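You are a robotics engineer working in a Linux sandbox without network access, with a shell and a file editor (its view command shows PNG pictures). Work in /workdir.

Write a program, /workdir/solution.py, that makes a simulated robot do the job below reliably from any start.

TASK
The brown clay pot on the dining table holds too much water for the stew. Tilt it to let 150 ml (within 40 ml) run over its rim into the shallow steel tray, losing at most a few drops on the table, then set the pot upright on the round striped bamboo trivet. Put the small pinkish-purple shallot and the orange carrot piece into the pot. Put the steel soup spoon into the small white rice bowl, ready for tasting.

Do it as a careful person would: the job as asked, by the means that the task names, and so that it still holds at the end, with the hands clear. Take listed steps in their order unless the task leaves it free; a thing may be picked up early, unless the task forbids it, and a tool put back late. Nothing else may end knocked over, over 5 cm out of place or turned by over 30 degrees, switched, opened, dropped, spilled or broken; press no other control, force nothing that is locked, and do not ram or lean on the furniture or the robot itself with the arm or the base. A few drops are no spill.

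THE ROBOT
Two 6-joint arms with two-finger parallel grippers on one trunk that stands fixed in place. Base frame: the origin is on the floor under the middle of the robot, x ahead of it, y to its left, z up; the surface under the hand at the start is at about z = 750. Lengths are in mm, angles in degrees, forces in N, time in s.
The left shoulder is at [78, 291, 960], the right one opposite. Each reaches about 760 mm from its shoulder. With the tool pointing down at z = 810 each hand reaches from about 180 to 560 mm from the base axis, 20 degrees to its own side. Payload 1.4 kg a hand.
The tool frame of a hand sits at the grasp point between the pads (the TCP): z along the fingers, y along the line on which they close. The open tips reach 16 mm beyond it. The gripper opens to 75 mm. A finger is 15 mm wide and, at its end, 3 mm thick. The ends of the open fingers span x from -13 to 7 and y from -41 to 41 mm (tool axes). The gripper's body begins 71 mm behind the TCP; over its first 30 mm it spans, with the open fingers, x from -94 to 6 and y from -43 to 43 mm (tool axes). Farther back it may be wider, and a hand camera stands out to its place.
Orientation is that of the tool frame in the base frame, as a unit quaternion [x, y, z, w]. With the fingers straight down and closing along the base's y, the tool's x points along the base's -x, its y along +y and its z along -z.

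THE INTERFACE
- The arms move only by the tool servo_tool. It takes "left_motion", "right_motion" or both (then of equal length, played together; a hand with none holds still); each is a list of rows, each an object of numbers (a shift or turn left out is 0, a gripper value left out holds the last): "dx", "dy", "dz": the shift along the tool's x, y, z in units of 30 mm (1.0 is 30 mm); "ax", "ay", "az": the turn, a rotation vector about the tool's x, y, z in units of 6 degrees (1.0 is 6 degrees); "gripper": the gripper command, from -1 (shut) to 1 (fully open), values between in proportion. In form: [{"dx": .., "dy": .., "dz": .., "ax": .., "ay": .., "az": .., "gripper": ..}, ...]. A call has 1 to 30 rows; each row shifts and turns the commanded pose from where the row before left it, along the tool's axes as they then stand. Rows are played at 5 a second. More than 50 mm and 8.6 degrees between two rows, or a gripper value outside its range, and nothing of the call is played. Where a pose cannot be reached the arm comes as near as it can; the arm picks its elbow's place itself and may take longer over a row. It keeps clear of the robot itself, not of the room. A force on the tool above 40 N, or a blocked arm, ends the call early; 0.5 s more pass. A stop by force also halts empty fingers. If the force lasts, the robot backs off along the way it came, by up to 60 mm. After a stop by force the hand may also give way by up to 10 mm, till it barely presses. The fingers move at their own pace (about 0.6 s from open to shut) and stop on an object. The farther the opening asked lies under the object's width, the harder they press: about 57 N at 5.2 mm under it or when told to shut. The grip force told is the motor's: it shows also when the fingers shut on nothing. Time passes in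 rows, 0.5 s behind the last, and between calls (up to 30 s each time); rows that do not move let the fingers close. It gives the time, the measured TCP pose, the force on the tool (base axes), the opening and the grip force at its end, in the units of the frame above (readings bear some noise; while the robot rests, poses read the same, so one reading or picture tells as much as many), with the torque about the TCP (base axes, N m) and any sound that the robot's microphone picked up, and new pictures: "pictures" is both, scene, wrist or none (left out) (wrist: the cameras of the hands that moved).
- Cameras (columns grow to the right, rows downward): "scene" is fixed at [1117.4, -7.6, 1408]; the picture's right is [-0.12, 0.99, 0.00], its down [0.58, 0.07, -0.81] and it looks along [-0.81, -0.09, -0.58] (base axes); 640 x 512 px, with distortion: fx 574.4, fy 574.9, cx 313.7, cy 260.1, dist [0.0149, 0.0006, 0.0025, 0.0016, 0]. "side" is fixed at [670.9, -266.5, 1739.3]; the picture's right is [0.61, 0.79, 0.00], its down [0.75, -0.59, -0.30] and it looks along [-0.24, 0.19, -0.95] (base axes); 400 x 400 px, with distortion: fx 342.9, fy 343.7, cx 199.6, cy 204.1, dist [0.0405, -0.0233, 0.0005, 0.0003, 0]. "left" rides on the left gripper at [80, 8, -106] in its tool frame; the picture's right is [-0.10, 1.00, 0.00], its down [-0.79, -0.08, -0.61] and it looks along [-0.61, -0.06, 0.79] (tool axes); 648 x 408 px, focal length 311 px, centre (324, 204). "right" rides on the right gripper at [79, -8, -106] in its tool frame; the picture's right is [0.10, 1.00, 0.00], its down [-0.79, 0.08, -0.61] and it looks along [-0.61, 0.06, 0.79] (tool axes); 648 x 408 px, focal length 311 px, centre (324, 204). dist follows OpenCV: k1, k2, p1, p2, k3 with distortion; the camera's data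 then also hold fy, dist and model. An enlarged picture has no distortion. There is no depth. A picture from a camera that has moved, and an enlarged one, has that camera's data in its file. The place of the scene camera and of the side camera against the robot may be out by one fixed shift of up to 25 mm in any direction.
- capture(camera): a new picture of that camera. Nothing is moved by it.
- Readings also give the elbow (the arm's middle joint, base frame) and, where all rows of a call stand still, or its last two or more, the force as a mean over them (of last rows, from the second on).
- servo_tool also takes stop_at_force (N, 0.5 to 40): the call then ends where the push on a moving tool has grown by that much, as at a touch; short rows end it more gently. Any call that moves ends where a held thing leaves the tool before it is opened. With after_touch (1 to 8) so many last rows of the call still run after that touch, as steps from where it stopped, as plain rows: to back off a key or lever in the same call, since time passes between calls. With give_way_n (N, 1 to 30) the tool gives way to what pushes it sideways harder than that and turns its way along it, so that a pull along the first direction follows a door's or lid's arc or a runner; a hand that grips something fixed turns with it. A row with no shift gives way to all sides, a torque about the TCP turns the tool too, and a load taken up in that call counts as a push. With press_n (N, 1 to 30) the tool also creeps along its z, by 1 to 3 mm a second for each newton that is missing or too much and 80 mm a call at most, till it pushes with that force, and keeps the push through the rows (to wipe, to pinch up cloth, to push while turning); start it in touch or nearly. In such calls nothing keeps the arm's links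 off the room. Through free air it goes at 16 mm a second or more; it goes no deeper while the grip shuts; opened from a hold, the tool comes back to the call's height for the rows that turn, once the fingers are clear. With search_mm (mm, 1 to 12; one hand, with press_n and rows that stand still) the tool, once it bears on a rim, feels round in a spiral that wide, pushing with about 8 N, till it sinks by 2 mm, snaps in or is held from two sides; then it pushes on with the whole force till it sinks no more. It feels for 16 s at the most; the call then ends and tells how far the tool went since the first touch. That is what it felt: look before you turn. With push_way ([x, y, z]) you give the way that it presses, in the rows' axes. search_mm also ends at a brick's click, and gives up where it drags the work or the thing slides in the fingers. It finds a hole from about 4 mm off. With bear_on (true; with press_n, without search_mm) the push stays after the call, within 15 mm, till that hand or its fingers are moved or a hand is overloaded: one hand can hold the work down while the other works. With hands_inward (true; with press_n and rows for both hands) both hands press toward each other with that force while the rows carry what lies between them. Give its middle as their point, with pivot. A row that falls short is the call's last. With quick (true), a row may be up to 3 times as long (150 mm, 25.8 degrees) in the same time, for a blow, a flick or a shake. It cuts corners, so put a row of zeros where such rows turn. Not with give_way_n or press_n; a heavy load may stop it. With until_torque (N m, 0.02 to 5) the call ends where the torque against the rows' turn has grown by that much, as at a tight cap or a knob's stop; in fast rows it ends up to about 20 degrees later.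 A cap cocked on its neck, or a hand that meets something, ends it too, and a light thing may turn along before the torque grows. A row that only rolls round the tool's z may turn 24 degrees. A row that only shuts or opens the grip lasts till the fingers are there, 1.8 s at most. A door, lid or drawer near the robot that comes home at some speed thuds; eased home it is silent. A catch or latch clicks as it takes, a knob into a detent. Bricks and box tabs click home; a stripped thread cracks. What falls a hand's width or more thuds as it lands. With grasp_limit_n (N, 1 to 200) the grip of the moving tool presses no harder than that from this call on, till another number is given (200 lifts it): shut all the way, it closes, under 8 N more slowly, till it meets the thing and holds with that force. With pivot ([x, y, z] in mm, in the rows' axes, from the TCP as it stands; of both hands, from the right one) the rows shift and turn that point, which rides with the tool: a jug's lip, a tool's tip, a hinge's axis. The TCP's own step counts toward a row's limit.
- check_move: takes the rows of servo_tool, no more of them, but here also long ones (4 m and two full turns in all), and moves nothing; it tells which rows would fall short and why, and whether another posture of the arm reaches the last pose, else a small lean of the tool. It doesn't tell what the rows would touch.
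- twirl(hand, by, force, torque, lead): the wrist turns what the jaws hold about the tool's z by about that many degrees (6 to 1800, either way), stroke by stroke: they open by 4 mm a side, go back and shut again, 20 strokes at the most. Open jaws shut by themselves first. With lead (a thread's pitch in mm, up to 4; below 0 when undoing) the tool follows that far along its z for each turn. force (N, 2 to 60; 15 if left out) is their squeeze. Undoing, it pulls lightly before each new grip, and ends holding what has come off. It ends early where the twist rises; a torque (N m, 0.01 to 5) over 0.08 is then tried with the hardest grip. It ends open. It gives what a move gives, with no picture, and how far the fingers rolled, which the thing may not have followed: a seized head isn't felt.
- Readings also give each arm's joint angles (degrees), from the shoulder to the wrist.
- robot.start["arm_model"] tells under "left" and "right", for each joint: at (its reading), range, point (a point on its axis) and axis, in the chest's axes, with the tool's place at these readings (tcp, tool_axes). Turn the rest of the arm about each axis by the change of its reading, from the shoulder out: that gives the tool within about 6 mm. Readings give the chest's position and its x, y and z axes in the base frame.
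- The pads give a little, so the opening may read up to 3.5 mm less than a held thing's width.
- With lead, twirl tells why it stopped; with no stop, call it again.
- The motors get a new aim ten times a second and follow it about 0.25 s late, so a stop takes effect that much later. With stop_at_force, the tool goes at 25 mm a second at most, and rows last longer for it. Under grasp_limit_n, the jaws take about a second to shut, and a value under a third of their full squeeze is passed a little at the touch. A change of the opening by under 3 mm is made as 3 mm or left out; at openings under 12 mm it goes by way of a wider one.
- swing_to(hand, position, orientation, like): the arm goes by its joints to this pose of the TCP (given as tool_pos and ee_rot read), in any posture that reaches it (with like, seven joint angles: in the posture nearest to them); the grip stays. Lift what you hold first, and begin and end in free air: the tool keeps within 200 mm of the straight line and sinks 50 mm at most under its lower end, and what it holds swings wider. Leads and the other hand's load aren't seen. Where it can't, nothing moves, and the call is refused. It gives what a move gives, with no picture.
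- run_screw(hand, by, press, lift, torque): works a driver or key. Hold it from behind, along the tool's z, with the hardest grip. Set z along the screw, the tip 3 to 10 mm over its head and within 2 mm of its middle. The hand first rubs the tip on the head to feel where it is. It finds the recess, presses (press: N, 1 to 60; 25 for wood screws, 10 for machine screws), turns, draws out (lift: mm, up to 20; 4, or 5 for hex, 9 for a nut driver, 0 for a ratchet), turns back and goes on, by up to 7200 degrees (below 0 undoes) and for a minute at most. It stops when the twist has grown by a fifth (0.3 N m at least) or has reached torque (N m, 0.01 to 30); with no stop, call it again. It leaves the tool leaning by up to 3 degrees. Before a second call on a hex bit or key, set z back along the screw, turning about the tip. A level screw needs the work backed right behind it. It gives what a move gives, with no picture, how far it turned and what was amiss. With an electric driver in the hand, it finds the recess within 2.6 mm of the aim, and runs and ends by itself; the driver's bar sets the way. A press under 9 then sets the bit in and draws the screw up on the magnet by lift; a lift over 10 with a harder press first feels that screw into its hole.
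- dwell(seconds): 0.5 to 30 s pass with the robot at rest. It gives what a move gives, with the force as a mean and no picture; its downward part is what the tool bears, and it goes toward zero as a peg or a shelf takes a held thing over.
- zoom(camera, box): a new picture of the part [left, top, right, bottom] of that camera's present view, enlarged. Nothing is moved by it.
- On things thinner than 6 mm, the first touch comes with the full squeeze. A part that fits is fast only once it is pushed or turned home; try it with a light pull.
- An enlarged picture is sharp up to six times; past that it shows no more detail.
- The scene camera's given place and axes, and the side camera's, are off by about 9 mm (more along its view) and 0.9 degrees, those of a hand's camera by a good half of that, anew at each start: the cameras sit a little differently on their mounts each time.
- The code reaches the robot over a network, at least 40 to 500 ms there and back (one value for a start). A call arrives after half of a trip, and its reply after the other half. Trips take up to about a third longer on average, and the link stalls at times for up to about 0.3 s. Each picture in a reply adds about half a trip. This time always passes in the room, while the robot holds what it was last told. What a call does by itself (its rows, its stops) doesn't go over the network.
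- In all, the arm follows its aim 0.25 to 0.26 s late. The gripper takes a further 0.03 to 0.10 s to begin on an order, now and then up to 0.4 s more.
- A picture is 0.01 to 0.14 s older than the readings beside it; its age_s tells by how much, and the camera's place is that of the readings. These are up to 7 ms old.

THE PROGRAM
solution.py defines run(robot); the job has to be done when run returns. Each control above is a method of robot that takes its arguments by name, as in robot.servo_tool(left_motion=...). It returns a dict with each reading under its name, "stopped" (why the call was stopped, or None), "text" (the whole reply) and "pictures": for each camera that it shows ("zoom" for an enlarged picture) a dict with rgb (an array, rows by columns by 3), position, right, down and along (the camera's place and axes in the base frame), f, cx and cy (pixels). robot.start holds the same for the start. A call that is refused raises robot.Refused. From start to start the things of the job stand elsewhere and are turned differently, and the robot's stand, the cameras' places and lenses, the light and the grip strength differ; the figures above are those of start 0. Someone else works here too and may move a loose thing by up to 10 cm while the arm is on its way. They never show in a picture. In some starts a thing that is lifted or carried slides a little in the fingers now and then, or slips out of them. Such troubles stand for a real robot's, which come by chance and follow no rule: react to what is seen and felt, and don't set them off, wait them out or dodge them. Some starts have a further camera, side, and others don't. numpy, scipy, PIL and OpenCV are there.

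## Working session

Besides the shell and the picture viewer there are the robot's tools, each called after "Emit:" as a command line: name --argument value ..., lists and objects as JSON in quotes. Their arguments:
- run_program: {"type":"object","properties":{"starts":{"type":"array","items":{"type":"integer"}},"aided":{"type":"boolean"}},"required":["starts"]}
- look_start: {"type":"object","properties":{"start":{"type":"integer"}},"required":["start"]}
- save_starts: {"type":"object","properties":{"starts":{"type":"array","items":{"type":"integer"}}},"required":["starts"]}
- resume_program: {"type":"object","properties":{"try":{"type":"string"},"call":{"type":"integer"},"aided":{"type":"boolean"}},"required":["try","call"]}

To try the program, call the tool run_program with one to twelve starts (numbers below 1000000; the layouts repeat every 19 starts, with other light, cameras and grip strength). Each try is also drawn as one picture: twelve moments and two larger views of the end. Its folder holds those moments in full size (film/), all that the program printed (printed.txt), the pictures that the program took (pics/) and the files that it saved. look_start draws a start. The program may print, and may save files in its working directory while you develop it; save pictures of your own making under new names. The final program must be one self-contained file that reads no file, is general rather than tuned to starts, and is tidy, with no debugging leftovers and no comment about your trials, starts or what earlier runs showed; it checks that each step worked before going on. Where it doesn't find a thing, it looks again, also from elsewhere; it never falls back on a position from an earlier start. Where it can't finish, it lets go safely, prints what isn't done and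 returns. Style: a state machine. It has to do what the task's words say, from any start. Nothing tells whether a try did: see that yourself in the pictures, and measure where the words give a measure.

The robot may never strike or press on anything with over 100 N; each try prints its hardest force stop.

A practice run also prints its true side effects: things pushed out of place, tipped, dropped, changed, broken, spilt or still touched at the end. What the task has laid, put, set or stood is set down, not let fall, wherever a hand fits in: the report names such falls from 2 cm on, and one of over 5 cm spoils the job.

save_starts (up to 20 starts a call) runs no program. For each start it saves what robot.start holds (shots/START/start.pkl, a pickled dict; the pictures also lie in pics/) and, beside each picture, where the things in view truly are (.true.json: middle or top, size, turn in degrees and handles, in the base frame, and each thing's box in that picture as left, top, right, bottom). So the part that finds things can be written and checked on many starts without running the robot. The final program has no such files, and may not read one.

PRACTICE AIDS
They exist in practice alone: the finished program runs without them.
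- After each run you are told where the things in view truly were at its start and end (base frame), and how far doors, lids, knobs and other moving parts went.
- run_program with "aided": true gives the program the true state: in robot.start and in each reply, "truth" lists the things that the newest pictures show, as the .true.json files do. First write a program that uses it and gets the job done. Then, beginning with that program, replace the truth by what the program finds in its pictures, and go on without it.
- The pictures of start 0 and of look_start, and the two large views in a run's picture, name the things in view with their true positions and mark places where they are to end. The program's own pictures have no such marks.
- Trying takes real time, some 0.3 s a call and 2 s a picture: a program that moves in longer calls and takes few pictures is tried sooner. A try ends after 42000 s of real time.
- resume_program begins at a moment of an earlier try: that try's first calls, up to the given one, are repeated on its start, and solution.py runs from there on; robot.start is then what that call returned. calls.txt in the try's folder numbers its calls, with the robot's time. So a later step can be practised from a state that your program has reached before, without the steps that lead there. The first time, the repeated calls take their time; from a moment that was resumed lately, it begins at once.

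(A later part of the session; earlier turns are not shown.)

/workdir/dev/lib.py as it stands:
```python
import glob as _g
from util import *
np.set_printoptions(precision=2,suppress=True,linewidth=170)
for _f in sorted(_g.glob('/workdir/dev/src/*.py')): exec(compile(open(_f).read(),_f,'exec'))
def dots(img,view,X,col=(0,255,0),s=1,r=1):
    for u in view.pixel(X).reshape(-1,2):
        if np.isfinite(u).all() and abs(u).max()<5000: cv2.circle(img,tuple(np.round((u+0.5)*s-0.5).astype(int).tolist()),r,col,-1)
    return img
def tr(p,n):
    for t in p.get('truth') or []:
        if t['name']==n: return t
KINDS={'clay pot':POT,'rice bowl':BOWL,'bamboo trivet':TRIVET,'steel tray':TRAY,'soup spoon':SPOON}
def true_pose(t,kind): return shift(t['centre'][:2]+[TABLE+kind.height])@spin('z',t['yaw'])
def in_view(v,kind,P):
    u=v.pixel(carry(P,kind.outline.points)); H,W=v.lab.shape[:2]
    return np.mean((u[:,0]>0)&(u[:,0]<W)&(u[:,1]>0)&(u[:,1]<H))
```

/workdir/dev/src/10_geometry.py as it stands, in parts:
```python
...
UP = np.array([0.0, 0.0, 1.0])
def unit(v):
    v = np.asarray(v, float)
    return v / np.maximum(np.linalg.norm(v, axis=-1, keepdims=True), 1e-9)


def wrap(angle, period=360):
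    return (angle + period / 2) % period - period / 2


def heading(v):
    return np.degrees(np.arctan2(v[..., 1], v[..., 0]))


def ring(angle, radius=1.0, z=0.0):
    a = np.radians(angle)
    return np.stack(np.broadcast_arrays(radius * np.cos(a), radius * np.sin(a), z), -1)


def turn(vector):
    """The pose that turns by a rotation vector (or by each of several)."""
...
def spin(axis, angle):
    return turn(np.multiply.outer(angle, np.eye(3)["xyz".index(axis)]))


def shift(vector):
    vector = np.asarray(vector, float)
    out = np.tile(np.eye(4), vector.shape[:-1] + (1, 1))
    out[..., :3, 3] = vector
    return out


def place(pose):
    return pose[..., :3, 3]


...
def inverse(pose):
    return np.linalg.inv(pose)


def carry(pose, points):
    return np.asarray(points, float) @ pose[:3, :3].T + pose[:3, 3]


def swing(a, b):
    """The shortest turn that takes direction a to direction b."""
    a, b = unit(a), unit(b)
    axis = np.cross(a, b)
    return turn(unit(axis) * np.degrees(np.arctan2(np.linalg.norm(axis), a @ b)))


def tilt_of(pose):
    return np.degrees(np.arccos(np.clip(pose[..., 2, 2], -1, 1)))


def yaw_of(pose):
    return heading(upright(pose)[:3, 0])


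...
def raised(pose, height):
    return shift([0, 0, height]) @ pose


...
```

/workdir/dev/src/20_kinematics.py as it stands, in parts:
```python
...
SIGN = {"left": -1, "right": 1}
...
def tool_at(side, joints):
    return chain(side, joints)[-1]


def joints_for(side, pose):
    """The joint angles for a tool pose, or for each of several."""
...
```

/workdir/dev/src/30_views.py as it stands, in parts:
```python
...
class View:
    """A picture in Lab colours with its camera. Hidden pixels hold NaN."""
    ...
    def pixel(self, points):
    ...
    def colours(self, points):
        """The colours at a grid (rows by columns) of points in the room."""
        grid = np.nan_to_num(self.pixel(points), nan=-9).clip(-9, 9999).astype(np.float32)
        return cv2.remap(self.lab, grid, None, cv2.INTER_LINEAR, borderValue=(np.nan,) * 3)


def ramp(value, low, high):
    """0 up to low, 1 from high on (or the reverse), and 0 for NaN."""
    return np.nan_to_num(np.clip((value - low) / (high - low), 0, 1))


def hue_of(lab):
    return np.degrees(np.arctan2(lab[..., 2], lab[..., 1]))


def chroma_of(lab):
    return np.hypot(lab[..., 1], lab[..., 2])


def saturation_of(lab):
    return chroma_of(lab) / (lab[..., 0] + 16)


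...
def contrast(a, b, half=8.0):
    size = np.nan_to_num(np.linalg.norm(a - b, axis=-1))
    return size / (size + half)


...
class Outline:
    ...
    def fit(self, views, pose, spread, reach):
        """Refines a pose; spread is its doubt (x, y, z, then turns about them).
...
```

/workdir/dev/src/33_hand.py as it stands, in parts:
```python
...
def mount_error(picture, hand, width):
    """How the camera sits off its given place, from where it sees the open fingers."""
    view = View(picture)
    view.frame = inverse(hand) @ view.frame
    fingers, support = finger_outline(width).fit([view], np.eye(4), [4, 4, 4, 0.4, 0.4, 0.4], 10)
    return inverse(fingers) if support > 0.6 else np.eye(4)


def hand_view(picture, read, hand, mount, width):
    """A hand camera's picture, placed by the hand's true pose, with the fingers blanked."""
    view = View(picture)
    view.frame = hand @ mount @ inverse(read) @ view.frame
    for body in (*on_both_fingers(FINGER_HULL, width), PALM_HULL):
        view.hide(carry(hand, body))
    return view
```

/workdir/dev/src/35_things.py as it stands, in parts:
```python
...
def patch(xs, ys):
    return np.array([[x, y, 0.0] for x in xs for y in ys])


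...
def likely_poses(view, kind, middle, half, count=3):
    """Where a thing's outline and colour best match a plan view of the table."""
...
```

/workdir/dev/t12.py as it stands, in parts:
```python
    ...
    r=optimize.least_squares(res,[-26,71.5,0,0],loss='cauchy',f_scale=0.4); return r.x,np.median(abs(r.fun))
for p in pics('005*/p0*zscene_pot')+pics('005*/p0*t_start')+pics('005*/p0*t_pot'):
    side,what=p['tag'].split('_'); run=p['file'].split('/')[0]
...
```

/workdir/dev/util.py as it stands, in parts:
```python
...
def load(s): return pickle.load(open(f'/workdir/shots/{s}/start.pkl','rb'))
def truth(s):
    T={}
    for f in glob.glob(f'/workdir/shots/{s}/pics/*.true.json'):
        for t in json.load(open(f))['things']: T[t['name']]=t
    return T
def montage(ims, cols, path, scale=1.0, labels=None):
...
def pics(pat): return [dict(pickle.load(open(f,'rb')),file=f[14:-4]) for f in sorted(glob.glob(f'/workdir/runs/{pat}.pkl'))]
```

View /workdir/view/a.png

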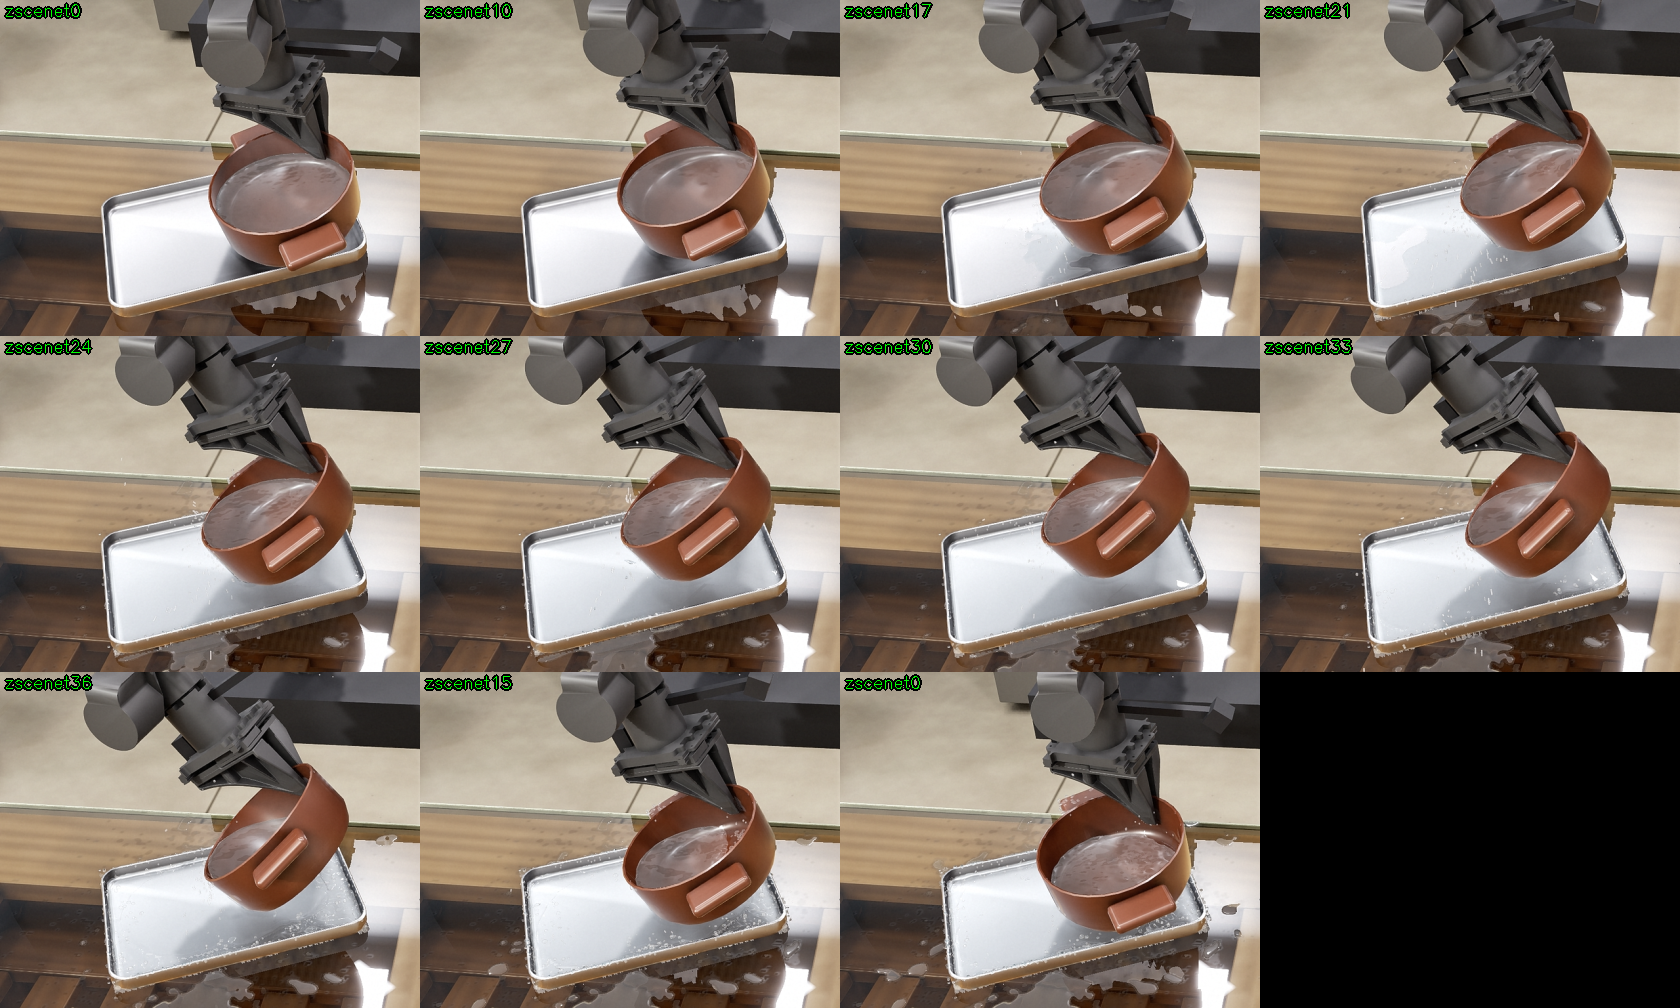

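View /workdir/view/b.png

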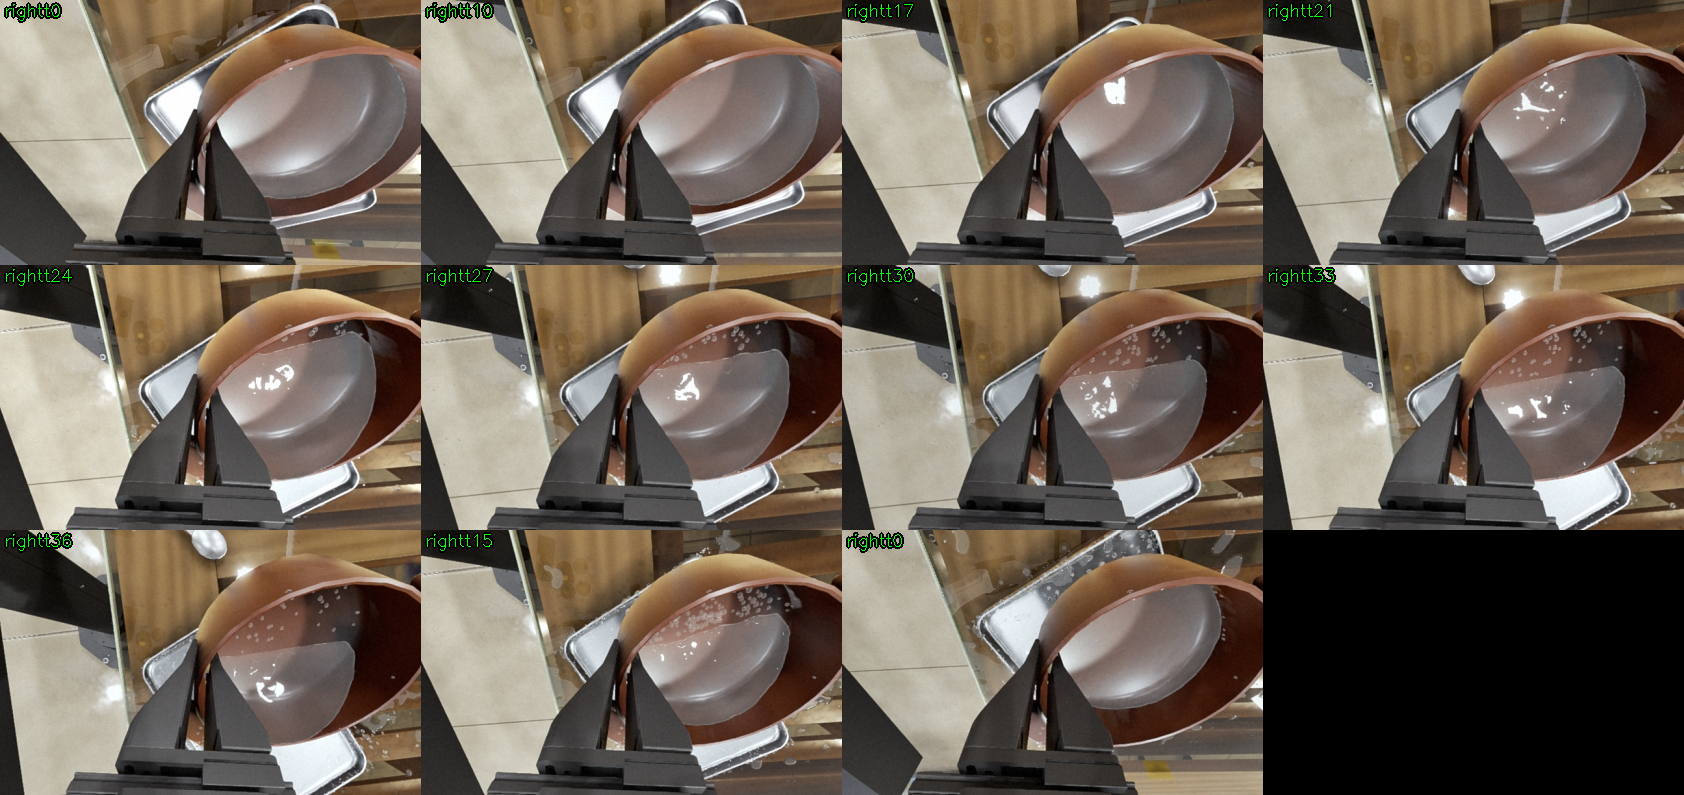

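```bash
cd /workdir/dev; cat t10.py; cat > t13.py <<'E'
from lib import *
# relative poses hand->thing from the near looks
M={}; out=[]
N=dict(pot='clay pot',tray='steel tray',trivet='bamboo trivet',bowl='rice bowl',spoon='soup spoon')
for p in pics('005*/p0*'):
    side,what=p['tag'].split('_'); run=p['file'].split('/')[0]
    if side not in SIGN or what=='park': continue
    if what=='start': M[run,side]=mount_error(p,p['poses'][side],p['width'][side]); continue
    kind=KINDS[N[what]]; P=true_pose(tr(p,N[what]),kind); H=p['poses'][side]
    v=hand_view(p,H,H,M[run,side],p['width'][side])
    Q,sc=likely_poses(v,kind,place(P),(45,45),1)[0]
    if kind is TRAY and abs(wrap(yaw_of(Q)-yaw_of(P)))>90: Q=Q@spin('z',180)
    Q,sup=kind.outline.fit([v],Q,[15,15,15,4,4,4 if kind.period else 0],20)
    out.append(dict(run=run,side=side,what=what,P=P,rel=inverse(H)@Q,q=joints_for(side,H),sup=sup,seen=in_view(v,kind,Q)))
pickle.dump(out,open('looks.pkl','wb')); print(len(out))
E
python3 t13.py
```

```text
from lib import *
NAME={'pot':'clay pot','tray':'steel tray','trivet':'bamboo trivet','bowl':'rice bowl','spoon':'soup spoon'}
ims=[];lab=[];M={};out=[]
for p in pics('005*/p0*t_*'):
    side,what=p['tag'].split('_'); run=p['file'].split('/')[0]; H=p['poses'][side]
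    if what=='start': M[run,side]=mount_error(p,H,p['width'][side])
    if what not in NAME: continue
    n=NAME[what]; k=KINDS[n]; P=true_pose(tr(p,n),k); v=hand_view(p,H,H,M[run,side],p['width'][side])
    C=likely_poses(v,k,place(P),(130,130),3); best=None
    for Q,sc in C:
        t=4 if what!='spoon' else 0.5
        Q,sup=k.outline.fit([v],Q,[15,15,15,t,t,4 if k.period else 0],16)
        if best is None or sup*sc>best[1]*best[2]: best=Q,sup,sc
    Q,sup,sc=best
    C=shift(place(H))@swing(Q[:3,2],UP)@shift(-place(H))
    d=place(P)-place(C@Q); q=p['q'][side]; az=spin('z',-SIGN[side]*q[0])
    print(run[9:].rjust(2),side[0],what[:4].ljust(4),f'{sc:.2f} {sup:.2f} vis {in_view(v,k,Q):.2f}','tilt',np.round(carry(az,turn_of(C))[:2],1),'d',np.round(carry(az,d),1),'q',q.round().astype(int),f'yaw {wrap(yaw_of(P)-yaw_of(Q),k.period):.1f}' if k.period else '')
    im=p['rgb'].copy(); im[np.isnan(v.lab[...,0])]//=2; im[np.isnan(v.lab[...,0]),2]+=60
    ims.append(dots(im,v,carry(Q,k.outline.points),r=2)); lab.append(f"{run[9:]} {sc:.2f} {sup:.2f}")
montage(ims[:30],6,'../view/a.png',0.5,lab)
80
```

```bash
cd /workdir/dev; cat > t14.py <<'E'
from lib import *
L=[l for l in pickle.load(open('looks.pkl','rb')) if l['sup']>0.6 and l['what']!='spoon' and l['seen']>0.6]
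def resid(l,x,mode):
    d=x[:6]; c=x[6:9]
    T=shift(c)@tool_at(l['side'],l['q']+d)@shift(x[9:12])@turn(x[12:15])@l['rel']
    r=np.r_[place(T)-place(l['P']),np.degrees(T[:2,2])]
    if l['what']=='tray': r=np.r_[r,wrap(yaw_of(T)-yaw_of(l['P']),180)]
    return r
def fit(G,pr):
    f=lambda x: np.concatenate([resid(l,x,0)/np.r_[1.5,1.5,1.5,.4,.4,.5][:len(resid(l,x,0))] for l in G]+[x/pr])
    return optimize.least_squares(f,np.zeros(15),loss='soft_l1').x
pr=np.r_[1,1,1,4,4,4,25,25,10,1.5,1.5,1.5,.4,.4,.4]
for key in sorted({(l['run'],l['side']) for l in L}):
    G=[l for l in L if (l['run'],l['side'])==key]
    x=fit(G,pr); R=np.array([resid(l,x,0)[:5] for l in G])
    loo=np.array([resid(l,fit([m for m in G if m is not l],pr),0)[:5] for l in G])
    raw=np.array([resid(l,x*0,0)[:5] for l in G])
    print(key[0][9:],key[1][0],len(G),'d',x[:6].round(1),'c',x[6:9].round(0),'| raw',np.sqrt((raw**2).mean(0)).round(1),'fit',np.sqrt((R**2).mean(0)).round(1),'loo',np.sqrt((loo**2).mean(0)).round(1))
E
python3 t14.py
```

```text
0 l 4 d [ 0.1  0.6 -0.2 -0.2 -1.4  0.9] c [1. 8. 3.] | raw [1.9 1.6 1.7 1.3 1.4] fit [1.3 0.9 0.6 0.7 0.2] loo [3.1 2.6 1.7 0.9 0.3]
0 r 4 d [-0.6  0.6  0.1  2.8 -1.7  1.2] c [12. -2.  1.] | raw [ 5.4 12.1  6.8  3.5  2.1] fit [2.1 0.8 1.6 0.5 0.6] loo [4.8 2.2 3.6 0.7 1.3]
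1 l 4 d [ 0.3  0.1  0.  -2.2  0.6  0.5] c [-9. -1.  2.] | raw [2.9 3.5 3.4 1.7 1. ] fit [0.4 0.3 0.3 0.2 0.1] loo [1.2 0.5 0.6 0.4 0.3]
1 r 4 d [-1.1  0.7  0.   2.1 -2.   2.1] c [7. 0. 3.] | raw [4.1 9.4 6.8 3.6 1.5] fit [0.7 0.9 1.  0.2 0.4] loo [2.  1.8 1.6 0.4 0.5]
11 l 3 d [-0.1  0.2  0.  -0.1  0.1 -1.8] c [-1. -2.  0.] | raw [1.4 2.6 1.4 0.4 0.6] fit [0.2 0.8 0.7 0.1 0.2] loo [0.8 2.  0.9 0.2 0.5]
11 r 4 d [-0.5  1.7 -0.4  5.1  0.2  5.1] c [17.  2.  9.] | raw [12.2 21.7 14.4  7.   3.4] fit [ 3.1  3.1 11.5  1.   2.1] loo [ 8.9  7.2 16.5  1.5  2.2]
14 l 4 d [-0.  -0.3  0.4  0.2 -1.  -0.3] c [ 3.  3. -1.] | raw [2.5 1.2 1.9 1.  1. ] fit [0.6 0.6 0.5 0.5 0.4] loo [1.7 1.7 1.2 0.8 0.9]
14 r 3 d [-0.   0.9 -0.5  4.2  1.   2. ] c [15. -2. -2.] | raw [ 4.7 20.7  5.8  2.8  4. ] fit [2.  1.5 0.4 0.1 0.2] loo [5.4 6.3 1.  0.2 0.9]
2 l 4 d [ 0.2  0.3  0.1 -0.  -1.8  0.1] c [ 0. 10.  1.] | raw [2.8 2.1 3.1 1.2 1.9] fit [0.4 0.9 1.  0.3 0.4] loo [2.2 1.8 1.1 0.7 0.7]
2 r 3 d [ 0.9  0.6 -0.3  2.6  3.  -0.3] c [ 8.  2. -0.] | raw [ 3.4  8.6 10.   1.3  4.1] fit [0.5 1.  0.1 0.3 0.2] loo [3.4 1.1 0.6 0.6 0.4]
5 l 4 d [ 0.4 -0.2  0.1 -0.9  1.   1.9] c [-4.  1. -1.] | raw [2.8 1.5 0.6 1.5 0.6] fit [0.2 0.6 1.1 0.6 0.6] loo [1.3 1.2 1.9 0.9 0.8]
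5 r 4 d [ 0.1  0.5 -0.1 -1.7 -0.9  1. ] c [-4. -2.  3.] | raw [3.7 6.1 2.7 1.  1.5] fit [1.  0.1 1.5 0.4 0.6] loo [4.8 1.6 2.6 0.8 1. ]
7 l 4 d [0.1 0.2 0.1 2.1 0.3 0.8] c [10. -1. -1.] | raw [3.  6.3 5.2 2.4 1. ] fit [0.5 0.5 0.5 0.6 0.6] loo [2.4 1.7 0.7 1.  0.9]
7 r 4 d [ 3.3  0.  -0.5  0.9  1.2  3.6] c [  9. -24.  -2.] | raw [8.9 9.7 5.6 2.6 2.9] fit [1.5 1.4 5.8 2.9 2.1] loo [11.7  8.5  6.   2.8  2.6]
8 l 4 d [ 0.2 -0.2  0.9  1.8  1.6  1.2] c [10. -5.  1.] | raw [3.7 8.6 3.7 1.5 2.8] fit [0.6 1.  1.5 0.5 0.5] loo [1.8 2.2 3.2 1.1 0.9]
8 r 4 d [ 0.1  1.2  0.4  1.7 -0.5  1.8] c [12. -4.  4.] | raw [ 3.6 12.   9.   2.7  1.9] fit [0.2 1.  1.4 0.3 0.5] loo [0.9 2.5 2.5 0.4 0.7]
```

```bash
cd /workdir/dev; cat > v.py <<'E'
from lib import *
P=pics('005*/p0*left_bowl')
montage([p['rgb'] for p in P][:12],4,'../view/a.png',0.65,[p['file'][9:] for p in P])
P=pics('005*/p0*zscene_bowl')+pics('005*/p0*zscene_pot')
montage([cv2.resize(p['rgb'],(300,int(300*p['rgb'].shape[0]/p['rgb'].shape[1])),interpolation=cv2.INTER_AREA) for p in P],6,'../view/b.png',1,[p['file'][9:12] for p in P])
import collections
D=collections.defaultdict(list)
for s in range(19):
    for n,t in truth(s).items(): D[n].append(t['centre']+t['size']+[t['yaw']])
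for n,v in D.items(): print(n,len(v),np.min(v,0),np.max(v,0))
E
python3 v.py
```

```text
clay pot 19 [ 375.  -24.  780.  214.  143.   60. -176.] [562.  77. 780. 214. 143.  60.  92.]
steel tray 19 [ 378. -347.  759.  260.  180.   18. -138.] [ 591. -172.  759.  260.  180.   18.  116.]
bamboo trivet 19 [ 237.  135.  754.  166.  166.    8. -175.] [393. 298. 754. 166. 166.   8. 175.]
shallot 19 [466. 220. 778.  32.  28.  27.  79.] [566. 320. 778.  32.  28.  27.  79.]
carrot piece 19 [470. 179. 775.  45.  25.  25.  90.] [570. 279. 775.  45.  25.  25.  90.]
soup spoon 19 [ 227. -197.  754.  136.   36.    9. -160.] [394.  78. 754. 136.  36.   9. 134.]
rice bowl 19 [470. 190. 782. 144. 144.  63.  90.] [570. 290. 782. 144. 144.  63.  90.]
yellow mango 19 [270. 400. 778. 120.  70.  57. 160.] [370. 500. 778. 120.  70.  57. 160.]
dinner plate 13 [430. 470. 760. 210. 210.  21.  90.] [530. 570. 760. 210. 210.  21.  90.]
white basket 1 [640. 380. 778. 244. 232.  55.  90.] [640. 380. 778. 244. 232.  55.  90.]
```

View /workdir/view/a.png

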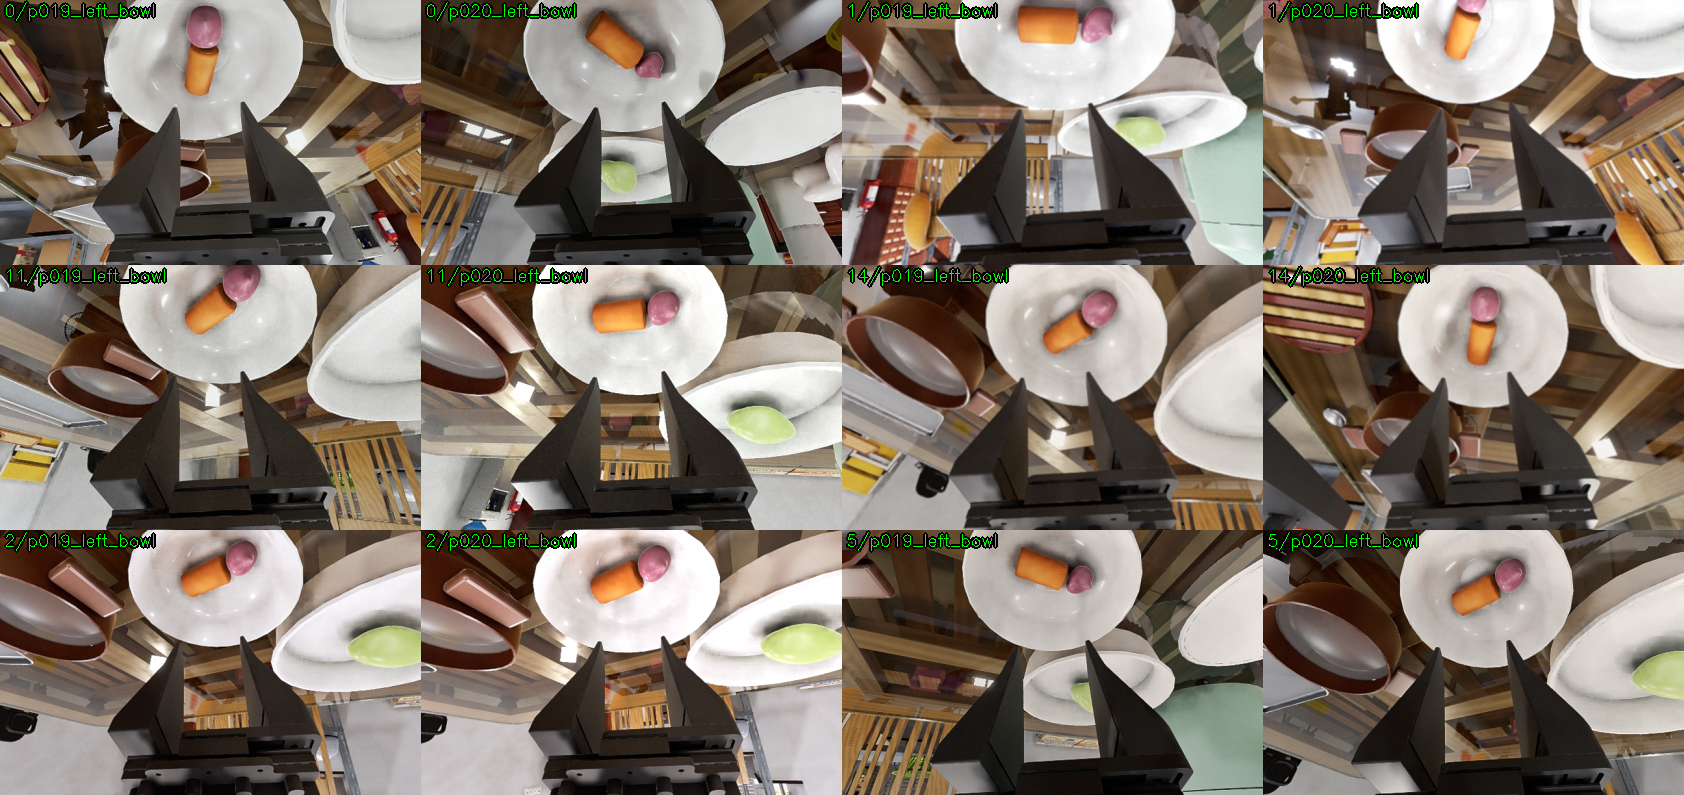

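View /workdir/view/b.png

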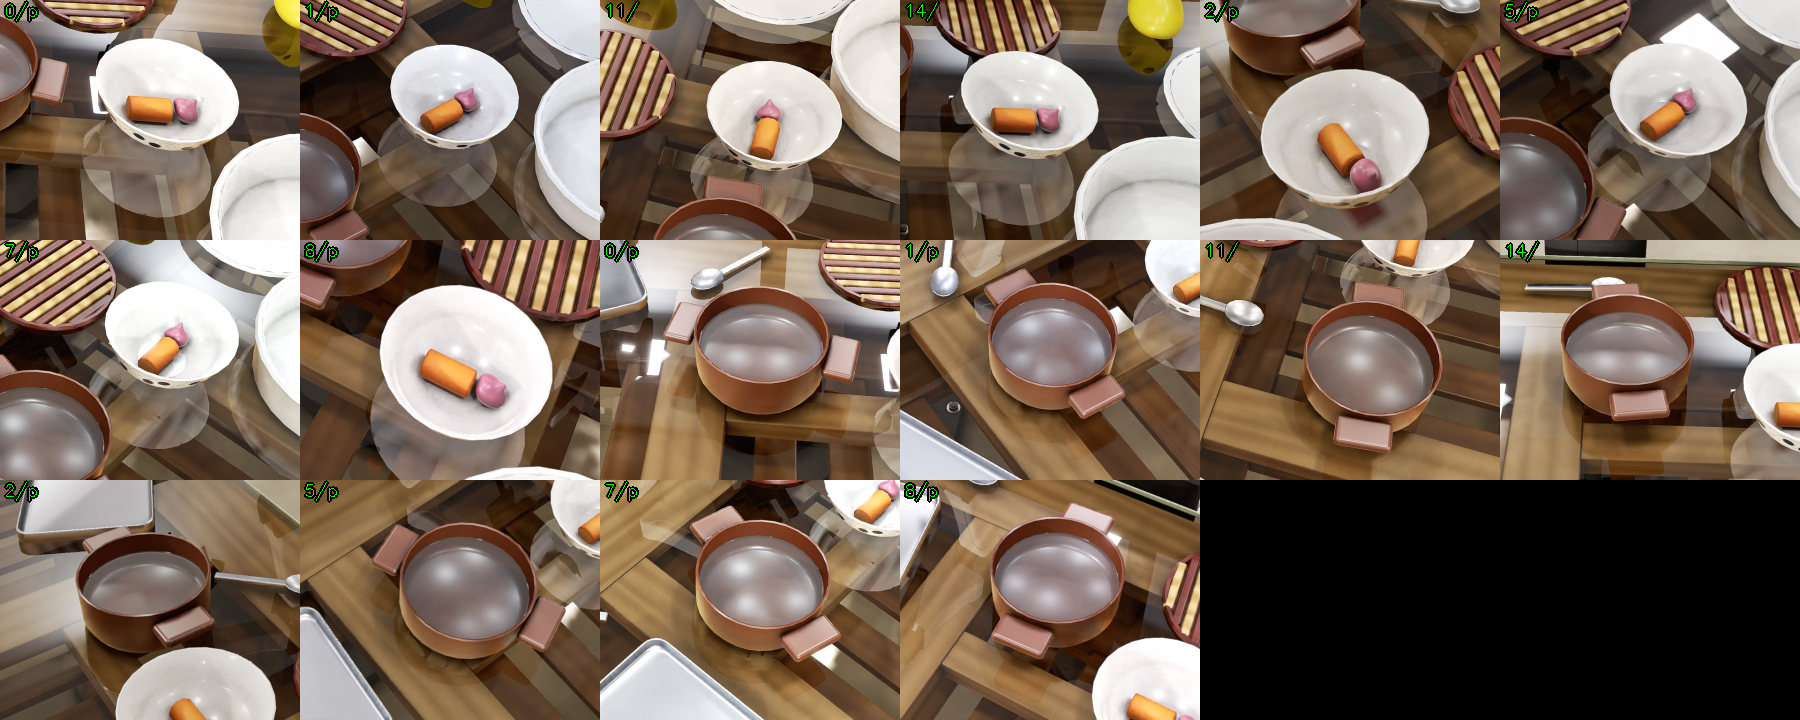

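```bash
cd /workdir/dev; cat > v.py <<'E'
from lib import *
M={}; ims=[]; cols={'carrot piece':[], 'shallot':[]}
g=np.arange(-125,125,1.0)
for p in pics('005*/p0*zscene_pot')+pics('005*/p0*t_start')+pics('005*/p0*t_pot'):
    side,what=p['tag'].split('_'); run=p['file'].split('/')[0]
    if what=='start': M[run,side]=mount_error(p,p['poses'][side],p['width'][side]); continue
    P=true_pose(tr(p,'clay pot'),POT)
    v=View(p) if side=='zscene' else hand_view(p,p['poses'][side],p['poses'][side],M[run,side],p['width'][side])
    Q,sc=likely_poses(v,POT,place(P),(40,40),1)[0]
    Q,sup=POT.outline.fit([v],Q,[15,15,15,4,4,0],20)
    Q=Q@spin('z',yaw_of(P)-yaw_of(Q))
    L=v.colours(carry(Q,np.stack(np.broadcast_arrays(g,g[:,None],-10.),-1)))
    im=(cv2.cvtColor(np.nan_to_num(L),cv2.COLOR_LAB2RGB)*255).clip(0,255).astype(np.uint8)
    for s in (-1,1): cv2.rectangle(im,(125+s*77,125-28),(125+s*107,125+28),(0,255,0),1)
    ims.append(im)
montage(ims[:28],7,'../view/a.png',1)
for p in pics('005*/p0*zscene_bowl'):
    v=View(p); P=true_pose(tr(p,'rice bowl'),BOWL)
    Q,sc=likely_poses(v,BOWL,place(P),(40,40),1)[0]; Q,sup=BOWL.outline.fit([v],Q,[15,15,15,2,2,0],20)
    for n in cols:
        c=np.array(tr(p,n)['centre'])-place(P)+place(Q)
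        L=v.colours(c+patch(np.linspace(-7,7,6),np.linspace(-7,7,6))[None])[0]
        print(n[:7],'L',np.percentile(L[:,0],[10,50,90]).round(),'hue',np.percentile(hue_of(L),[10,50,90]).round(),'chr',np.percentile(chroma_of(L),[10,50,90]).round(),'sat',np.percentile(saturation_of(L),[10,50,90]),end=' | ')
    print()
E
python3 v.py
```

```text
carrot  L [45. 63. 80.] hue [53. 61. 75.] chr [56. 59. 61.] sat [0.6  0.76 0.92] | shallot L [59. 65. 78.] hue [-3.  1.  5.] chr [24. 31. 33.] sat [0.25 0.38 0.43] | 
carrot  L [44. 62. 73.] hue [53. 61. 71.] chr [55. 56. 58.] sat [0.63 0.74 0.92] | shallot L [52. 59. 69.] hue [-11.  -6.  -2.] chr [27. 32. 34.] sat [0.34 0.43 0.49] | 
carrot  L [69. 73. 78.] hue [67. 72. 76.] chr [56. 58. 61.] sat [0.61 0.65 0.71] | shallot L [59. 66. 72.] hue [3. 5. 9.] chr [24. 28. 32.] sat [0.28 0.34 0.42] | 
carrot  L [33. 53. 68.] hue [52. 56. 67.] chr [48. 57. 58.] sat [0.69 0.84 0.97] | shallot L [49. 54. 69.] hue [-3.  4.  7.] chr [26. 30. 33.] sat [0.32 0.43 0.48] | 
carrot  L [53. 70. 72.] hue [58. 73. 75.] chr [54. 55. 58.] sat [0.62 0.65 0.85] | shallot L [28. 43. 61.] hue [ 7. 13. 18.] chr [20. 26. 32.] sat [0.32 0.49 0.54] | 
carrot  L [51. 66. 73.] hue [56. 65. 72.] chr [56. 58. 59.] sat [0.65 0.7  0.87] | shallot L [53. 58. 65.] hue [-3.  1.  4.] chr [24. 30. 33.] sat [0.31 0.4  0.46] | 
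carrot  L [58. 76. 84.] hue [58. 70. 81.] chr [52. 58. 61.] sat [0.52 0.63 0.83] | shallot L [59. 73. 81.] hue [-6. -2.  5.] chr [23. 29. 33.] sat [0.24 0.32 0.43] | 
carrot  L [56. 77. 82.] hue [56. 71. 77.] chr [56. 59. 62.] sat [0.57 0.64 0.85] | shallot L [51. 63. 72.] hue [-6. -2.  3.] chr [27. 32. 35.] sat [0.35 0.41 0.47] | 
```

View /workdir/view/a.png

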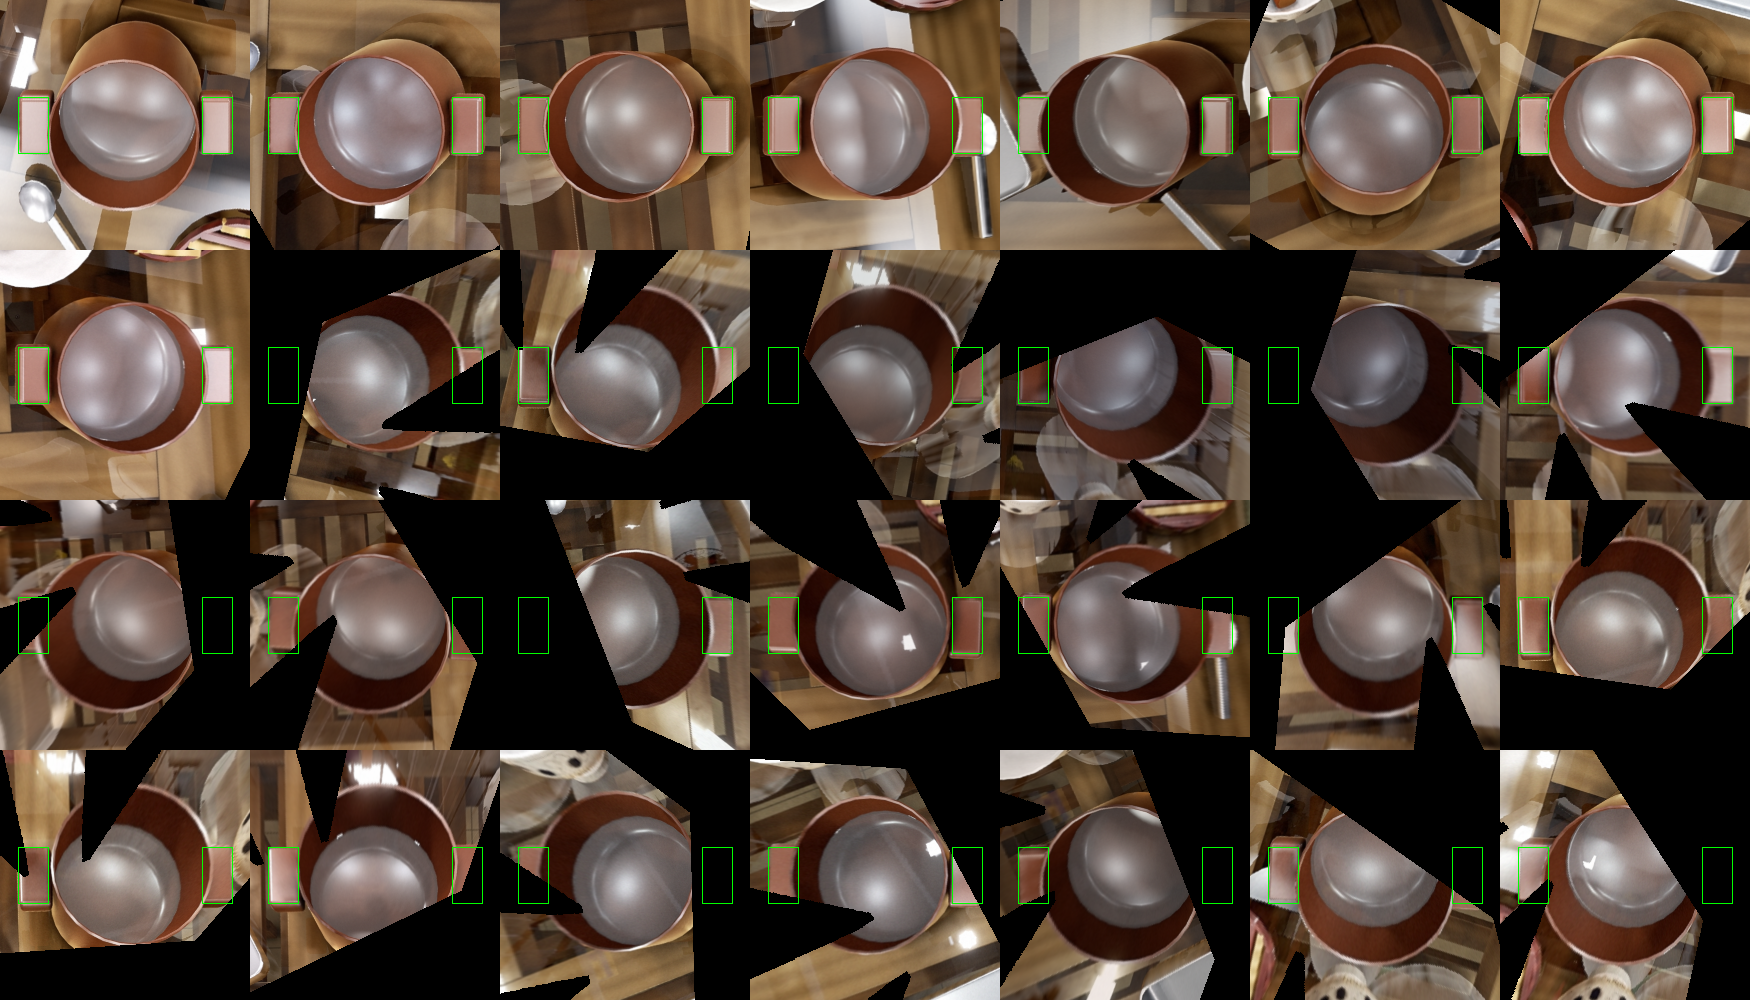

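```bash
cd /workdir/dev; cat > src/37_food.py <<'E'
HANDLE_NEAR, HANDLE_FAR, HANDLE_HALF, HANDLE_DROP = 77.0, 107.0, 28.0, 10.0


def handle_turn(view, pot):
    """By how much the pot's frame must turn for x to point at a handle, and how clear that is."""
    turns = np.arange(0, 360, 3.0)

    def colours(xs, ys):
        points = np.einsum("tij,pj->tpi", spin("z", turns)[:, :3, :3], patch(xs, ys))
        return view.colours(carry(raised(pot, -HANDLE_DROP), points))

    out, across = np.linspace(HANDLE_NEAR + 10, HANDLE_FAR - 5, 4), np.linspace(-20, 20, 6)
    top = colours(out, across)
    tint = (ramp(top[..., 1], 3, 9) * ramp(hue_of(top), 60, 48)).mean(1)
    end = contrast(colours([HANDLE_FAR - 5], across), colours([HANDLE_FAR + 5], across)).mean(1)
    sides = [contrast(colours(out, [s * (HANDLE_HALF - 5)]), colours(out, [s * (HANDLE_HALF + 6)])).mean(1)
             for s in (-1, 1)]
    score = (tint * np.cbrt(end * sides[0] * sides[1])).reshape(2, -1).mean(0)
    best = turns[np.argmax(score)]
    return best, score.max() - score[np.abs(wrap(turns[:len(score)] - best, 180)) > 35].max()


def orange(lab):
    return (chroma_of(lab) > 41) & (np.abs(hue_of(lab) - 64) < 20) & (lab[..., 0] > 28)


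def pink(lab):
    return (lab[..., 1] > 14) & (np.abs(hue_of(lab) + 2) < 22)


@dataclass(frozen=True, eq=False)
class Food:
    name: str
    length: float
    width: float
    tint: Callable

    def sightings(self, view, floor):
        """Poses (x along its length) at which it seems to lie on a floor of that height."""
        mask = cv2.morphologyEx(self.tint(view.lab).astype(np.uint8), cv2.MORPH_OPEN, np.ones((3, 3)))
        count, labels, stats, _ = cv2.connectedComponentsWithStats(mask)
        found = []
        for label in np.nonzero(stats[1:, cv2.CC_STAT_AREA] > 25)[0] + 1:
            spots = cv2.findNonZero((labels == label).astype(np.uint8))
            filled = cv2.fillConvexPoly(np.zeros_like(mask), cv2.convexHull(spots), 1)
            rays = view.ray(cv2.findNonZero(filled)[:, 0])
            weight = (rays @ view.frame[:3, 2]) ** 3
            ray = unit(weight @ rays)
            distance = (floor + self.width / 2 - view.frame[2, 3]) / min(ray[2], -0.2)
            spread, axes = np.linalg.eigh(np.cov(rays.T, aweights=weight))
            width, length = 3.7 * distance * np.sqrt(spread[1:])
            axis = axes[:, 2] - ray * axes[2, 2] / min(ray[2], -0.2)
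            solid = len(spots) / len(rays)
            if solid > 0.7 and 0.55 < width / self.width < 1.35 and 0.55 < length / self.length < 1.4:
                misfit = abs(width / self.width - 1) + abs(length / self.length - 1) + 1 - solid
                found.append((shift(place(view.frame) + distance * ray) @ spin("z", heading(axis)), misfit))
        return [pose for pose, _ in sorted(found, key=lambda item: item[1])]


SHALLOT = Food("shallot", 30.0, 27.5, pink)
CARROT = Food("carrot piece", 47.0, 25.0, orange)
E
cat > t15.py <<'E'
from lib import *
print('handles, full pictures')
for s in range(19):
    S=load(s); T=truth(s); o=[]
    for c in ('scene','side'):
        if c not in S['pictures']: continue
        v=View(S['pictures'][c]); P=true_pose(T['clay pot'],POT)
        Q,sc=likely_poses(v,POT,place(P),(45,45),1)[0]; Q,sup=POT.outline.fit([v],Q,[15,15,5,1,1,0],12)
        a,m=handle_turn(v,Q); o.append(f"{c} {wrap(yaw_of(Q)+a-yaw_of(P),180):5.0f} {m:.2f} ({sup:.2f})")
        for F in (SHALLOT,CARROT):
            o.append(str([int(np.linalg.norm(place(X)-T[F.name]['centre'])) for X in F.sightings(v,763) if 150<X[0,3]<750 and abs(X[1,3])<550]))
    print(s,*o)
M={}
for p in pics('005*/p0*zscene_pot'):
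    v=View(p); P=true_pose(tr(p,'clay pot'),POT)
    Q,sc=likely_poses(v,POT,place(P),(45,45),1)[0]; Q,sup=POT.outline.fit([v],Q,[15,15,5,1,1,0],12)
    a,m=handle_turn(v,Q); print(f"{wrap(yaw_of(Q)+a-yaw_of(P),180):5.0f} {m:.2f}",end=' | ')
print()
for p in pics('005*/p0*left_start')+pics('005*/p0*left_bowl'):
    run=p['file'].split('/')[0]; H=p['poses']['left']
    if 'start' in p['tag']: M[run]=mount_error(p,H,p['width']['left']); continue
    v=hand_view(p,H,H,M[run],p['width']['left']); P=true_pose(tr(p,'rice bowl'),BOWL)
    Q,sc=likely_poses(v,BOWL,place(P),(45,45),1)[0]; Q,sup=BOWL.outline.fit([v],Q,[15,15,15,4,4,0],20)
    v.frame=shift(place(P))@swing(Q[:3,2],UP)@shift(-place(Q))@v.frame
    print(run[9:],f'{sup:.2f}',*[[((place(X)-tr(p,F.name)['centre'])[:2].round(1).tolist(),round(wrap(yaw_of(X)-tr(p,F.name)['yaw'],180))) for X in F.sightings(v,763)] for F in (SHALLOT,CARROT)])
E
python3 t15.py
```

```text
handles, full pictures
0 scene    -0 0.65 (1.00) [24] [26] side     0 0.62 (0.40) [12] [14]
1 scene    -1 0.58 (0.97) [17] [21] side     2 0.68 (0.84) [16] [14]
2 scene     3 0.36 (0.98) [15] [16] side    -0 0.68 (0.23) [5] [6]
3 scene     1 0.65 (0.99) [14] [20] side     1 0.73 (0.68) [7] [4]
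4 scene    -0 0.71 (1.00) [7] [4] side     3 0.37 (0.78) [11] [7]
5 scene    -1 0.57 (0.95) [27] [30] side    -1 0.26 (0.32) [24] [27]
6 scene     1 0.35 (0.97) [] [38] side     1 0.75 (0.76) [11] [12]
7 scene    -0 0.80 (1.00) [30] [29] side     0 0.63 (0.87) [15] [17]
8 scene     2 0.47 (0.97) [22] [24] side     2 0.31 (0.41) [15] [13]
9 scene     0 0.56 (1.00) [23] [22] side     0 0.69 (0.45) [11] [11]
10 scene     2 0.50 (0.97) [] [20] side    -1 0.65 (0.63) [] [12]
11 scene    -1 0.73 (0.88) [] [19] side    -1 0.66 (0.57) [18] [16]
12 scene    -0 0.71 (1.00) [21] [] side     0 0.57 (0.74) [11] [8]
13 scene     0 0.31 (0.96) [] [45] side     0 0.72 (0.62) [16] [19]
14 scene     1 0.76 (0.97) [29] [26] side     1 0.68 (0.63) [15] [12]
15 scene    -1 0.65 (0.97) [34] [35] side     2 0.68 (0.57) [14] [14]
16 scene    -1 0.38 (0.99) [17] [439, 25] side    -1 0.58 (0.71) [18] [224, 23]
17 scene     1 0.37 (0.94) [3] [5, 238] side     1 0.43 (0.53) [14] [10]
18 scene    -0 0.74 (0.97) [16] [] side     0 0.68 (0.68) [15] [17]
   -3 0.40 |    -1 0.65 |     2 0.71 |     1 0.75 |     3 0.37 |    -1 0.70 |    -0 0.63 |     2 0.52 | 
0 0.90 [([1.3, -3.0], 6)] [([-0.1, -2.5], -1)]
0 0.90 [([1.9, -0.9], 86), ([230.8, -141.9], -36)] [([1.1, 3.1], 4)]
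1 0.79 [([0.9, -1.9], 73)] [([0.8, 0.4], 1), ([318.1, -235.8], 58)]
1 0.95 [] [([0.0, -1.8], -1), ([419.5, -199.9], 18), ([778.1, -408.3], 46), ([528.1, -204.5], -72)]
11 0.96 [([0.8, -3.7], -8)] [([1.3, -2.3], -1)]
11 0.95 [([0.2, -2.8], 55)] [([1.1, -0.8], 0)]
14 0.98 [([0.5, -3.0], 20)] [([0.7, -1.5], 0), ([29.6, -754.8], -5)]
14 0.99 [([0.8, -3.0], 0)] [([0.0, -1.5], 0)]
2 0.97 [([1.5, -2.5], 38)] [([0.8, -1.2], -2), ([370.8, -225.2], 48)]
2 0.93 [([1.3, -2.6], 43)] [([0.7, -1.1], -2), ([500.2, -239.1], 15)]
5 0.95 [([2.4, -1.7], 78), ([244.5, -129.5], 5)] [([0.9, 0.8], -2)]
5 0.96 [([2.2, -2.7], 37)] [([0.3, -1.4], -4)]
7 0.98 [([0.3, -2.5], 68)] [([1.1, -0.0], 1), ([596.0, -385.2], 78)]
7 0.98 [([1.0, -4.7], -44)] [([374.5, -152.6], 50), ([0.6, -3.0], -1)]
8 0.98 [([0.7, -3.0], -8)] [([0.2, -1.6], 2)]
8 0.95 [([-0.3, -6.3], 76)] [([0.1, -2.7], 2)]
```

```bash
cd /workdir/dev; cat > v.py <<'E'
from lib import *
ims=[]
P=pics('004*/p0*zscenet*')
for p in [P[3],P[8]]+pics('005_start0/p0*zscene_pot')+pics('005_start2/p0*zscene_pot'):
    v=View(p); t=tr(p,'clay pot')
    if p['tag']=='zscene_pot':
        Q,sc=likely_poses(v,POT,place(true_pose(t,POT)),(45,45),1)[0]
    else:
        H=p['poses']['right']; Q=H@shift([-11,72.5,-8])@spin('y',180)
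        Q,sup=POT.outline.fit([v],Q,[25,25,25,6,6,6],35)
    Q,sup=POT.outline.fit([v],Q,[15,15,15,4,4,4],12); print(sup,place(Q),tilt_of(Q),t and t['tilt'])
    im=cv2.resize(p['rgb'],None,fx=2,fy=2,interpolation=cv2.INTER_CUBIC)
    for z,r,c in ((0,73.2,(0,255,0)),(-20,74,(0,255,255)),(-40,72,(255,255,0)),(-50,70,(0,0,255)),(-60,62,(255,0,255))):
        dots(im,v,carry(Q,ring(np.arange(0,360,5.),r,z)),c,2,1)
    u=(v.pixel(carry(Q,[0,0,-25]))*2).astype(int); k=int(105*2*p['f']/np.linalg.norm(place(Q)-p['position']))
    ims.append(cv2.resize(im[max(0,u[1]-k):u[1]+k,max(0,u[0]-k):u[0]+k],(750,750),interpolation=cv2.INTER_AREA))
montage(ims,2,'../view/a.png',1)
E
python3 v.py
```

```text
0.7333333333333333 [ 434.79 -252.9   868.85] 26.338539236763012 26
0.775 [ 439.4  -256.13  888.76] 41.521812930896104 41
1.0 [528.7   -7.47 818.7 ] 0.8206312013330103 0
1.0 [523.9   34.17 820.95] 0.4366421163527915 0
```

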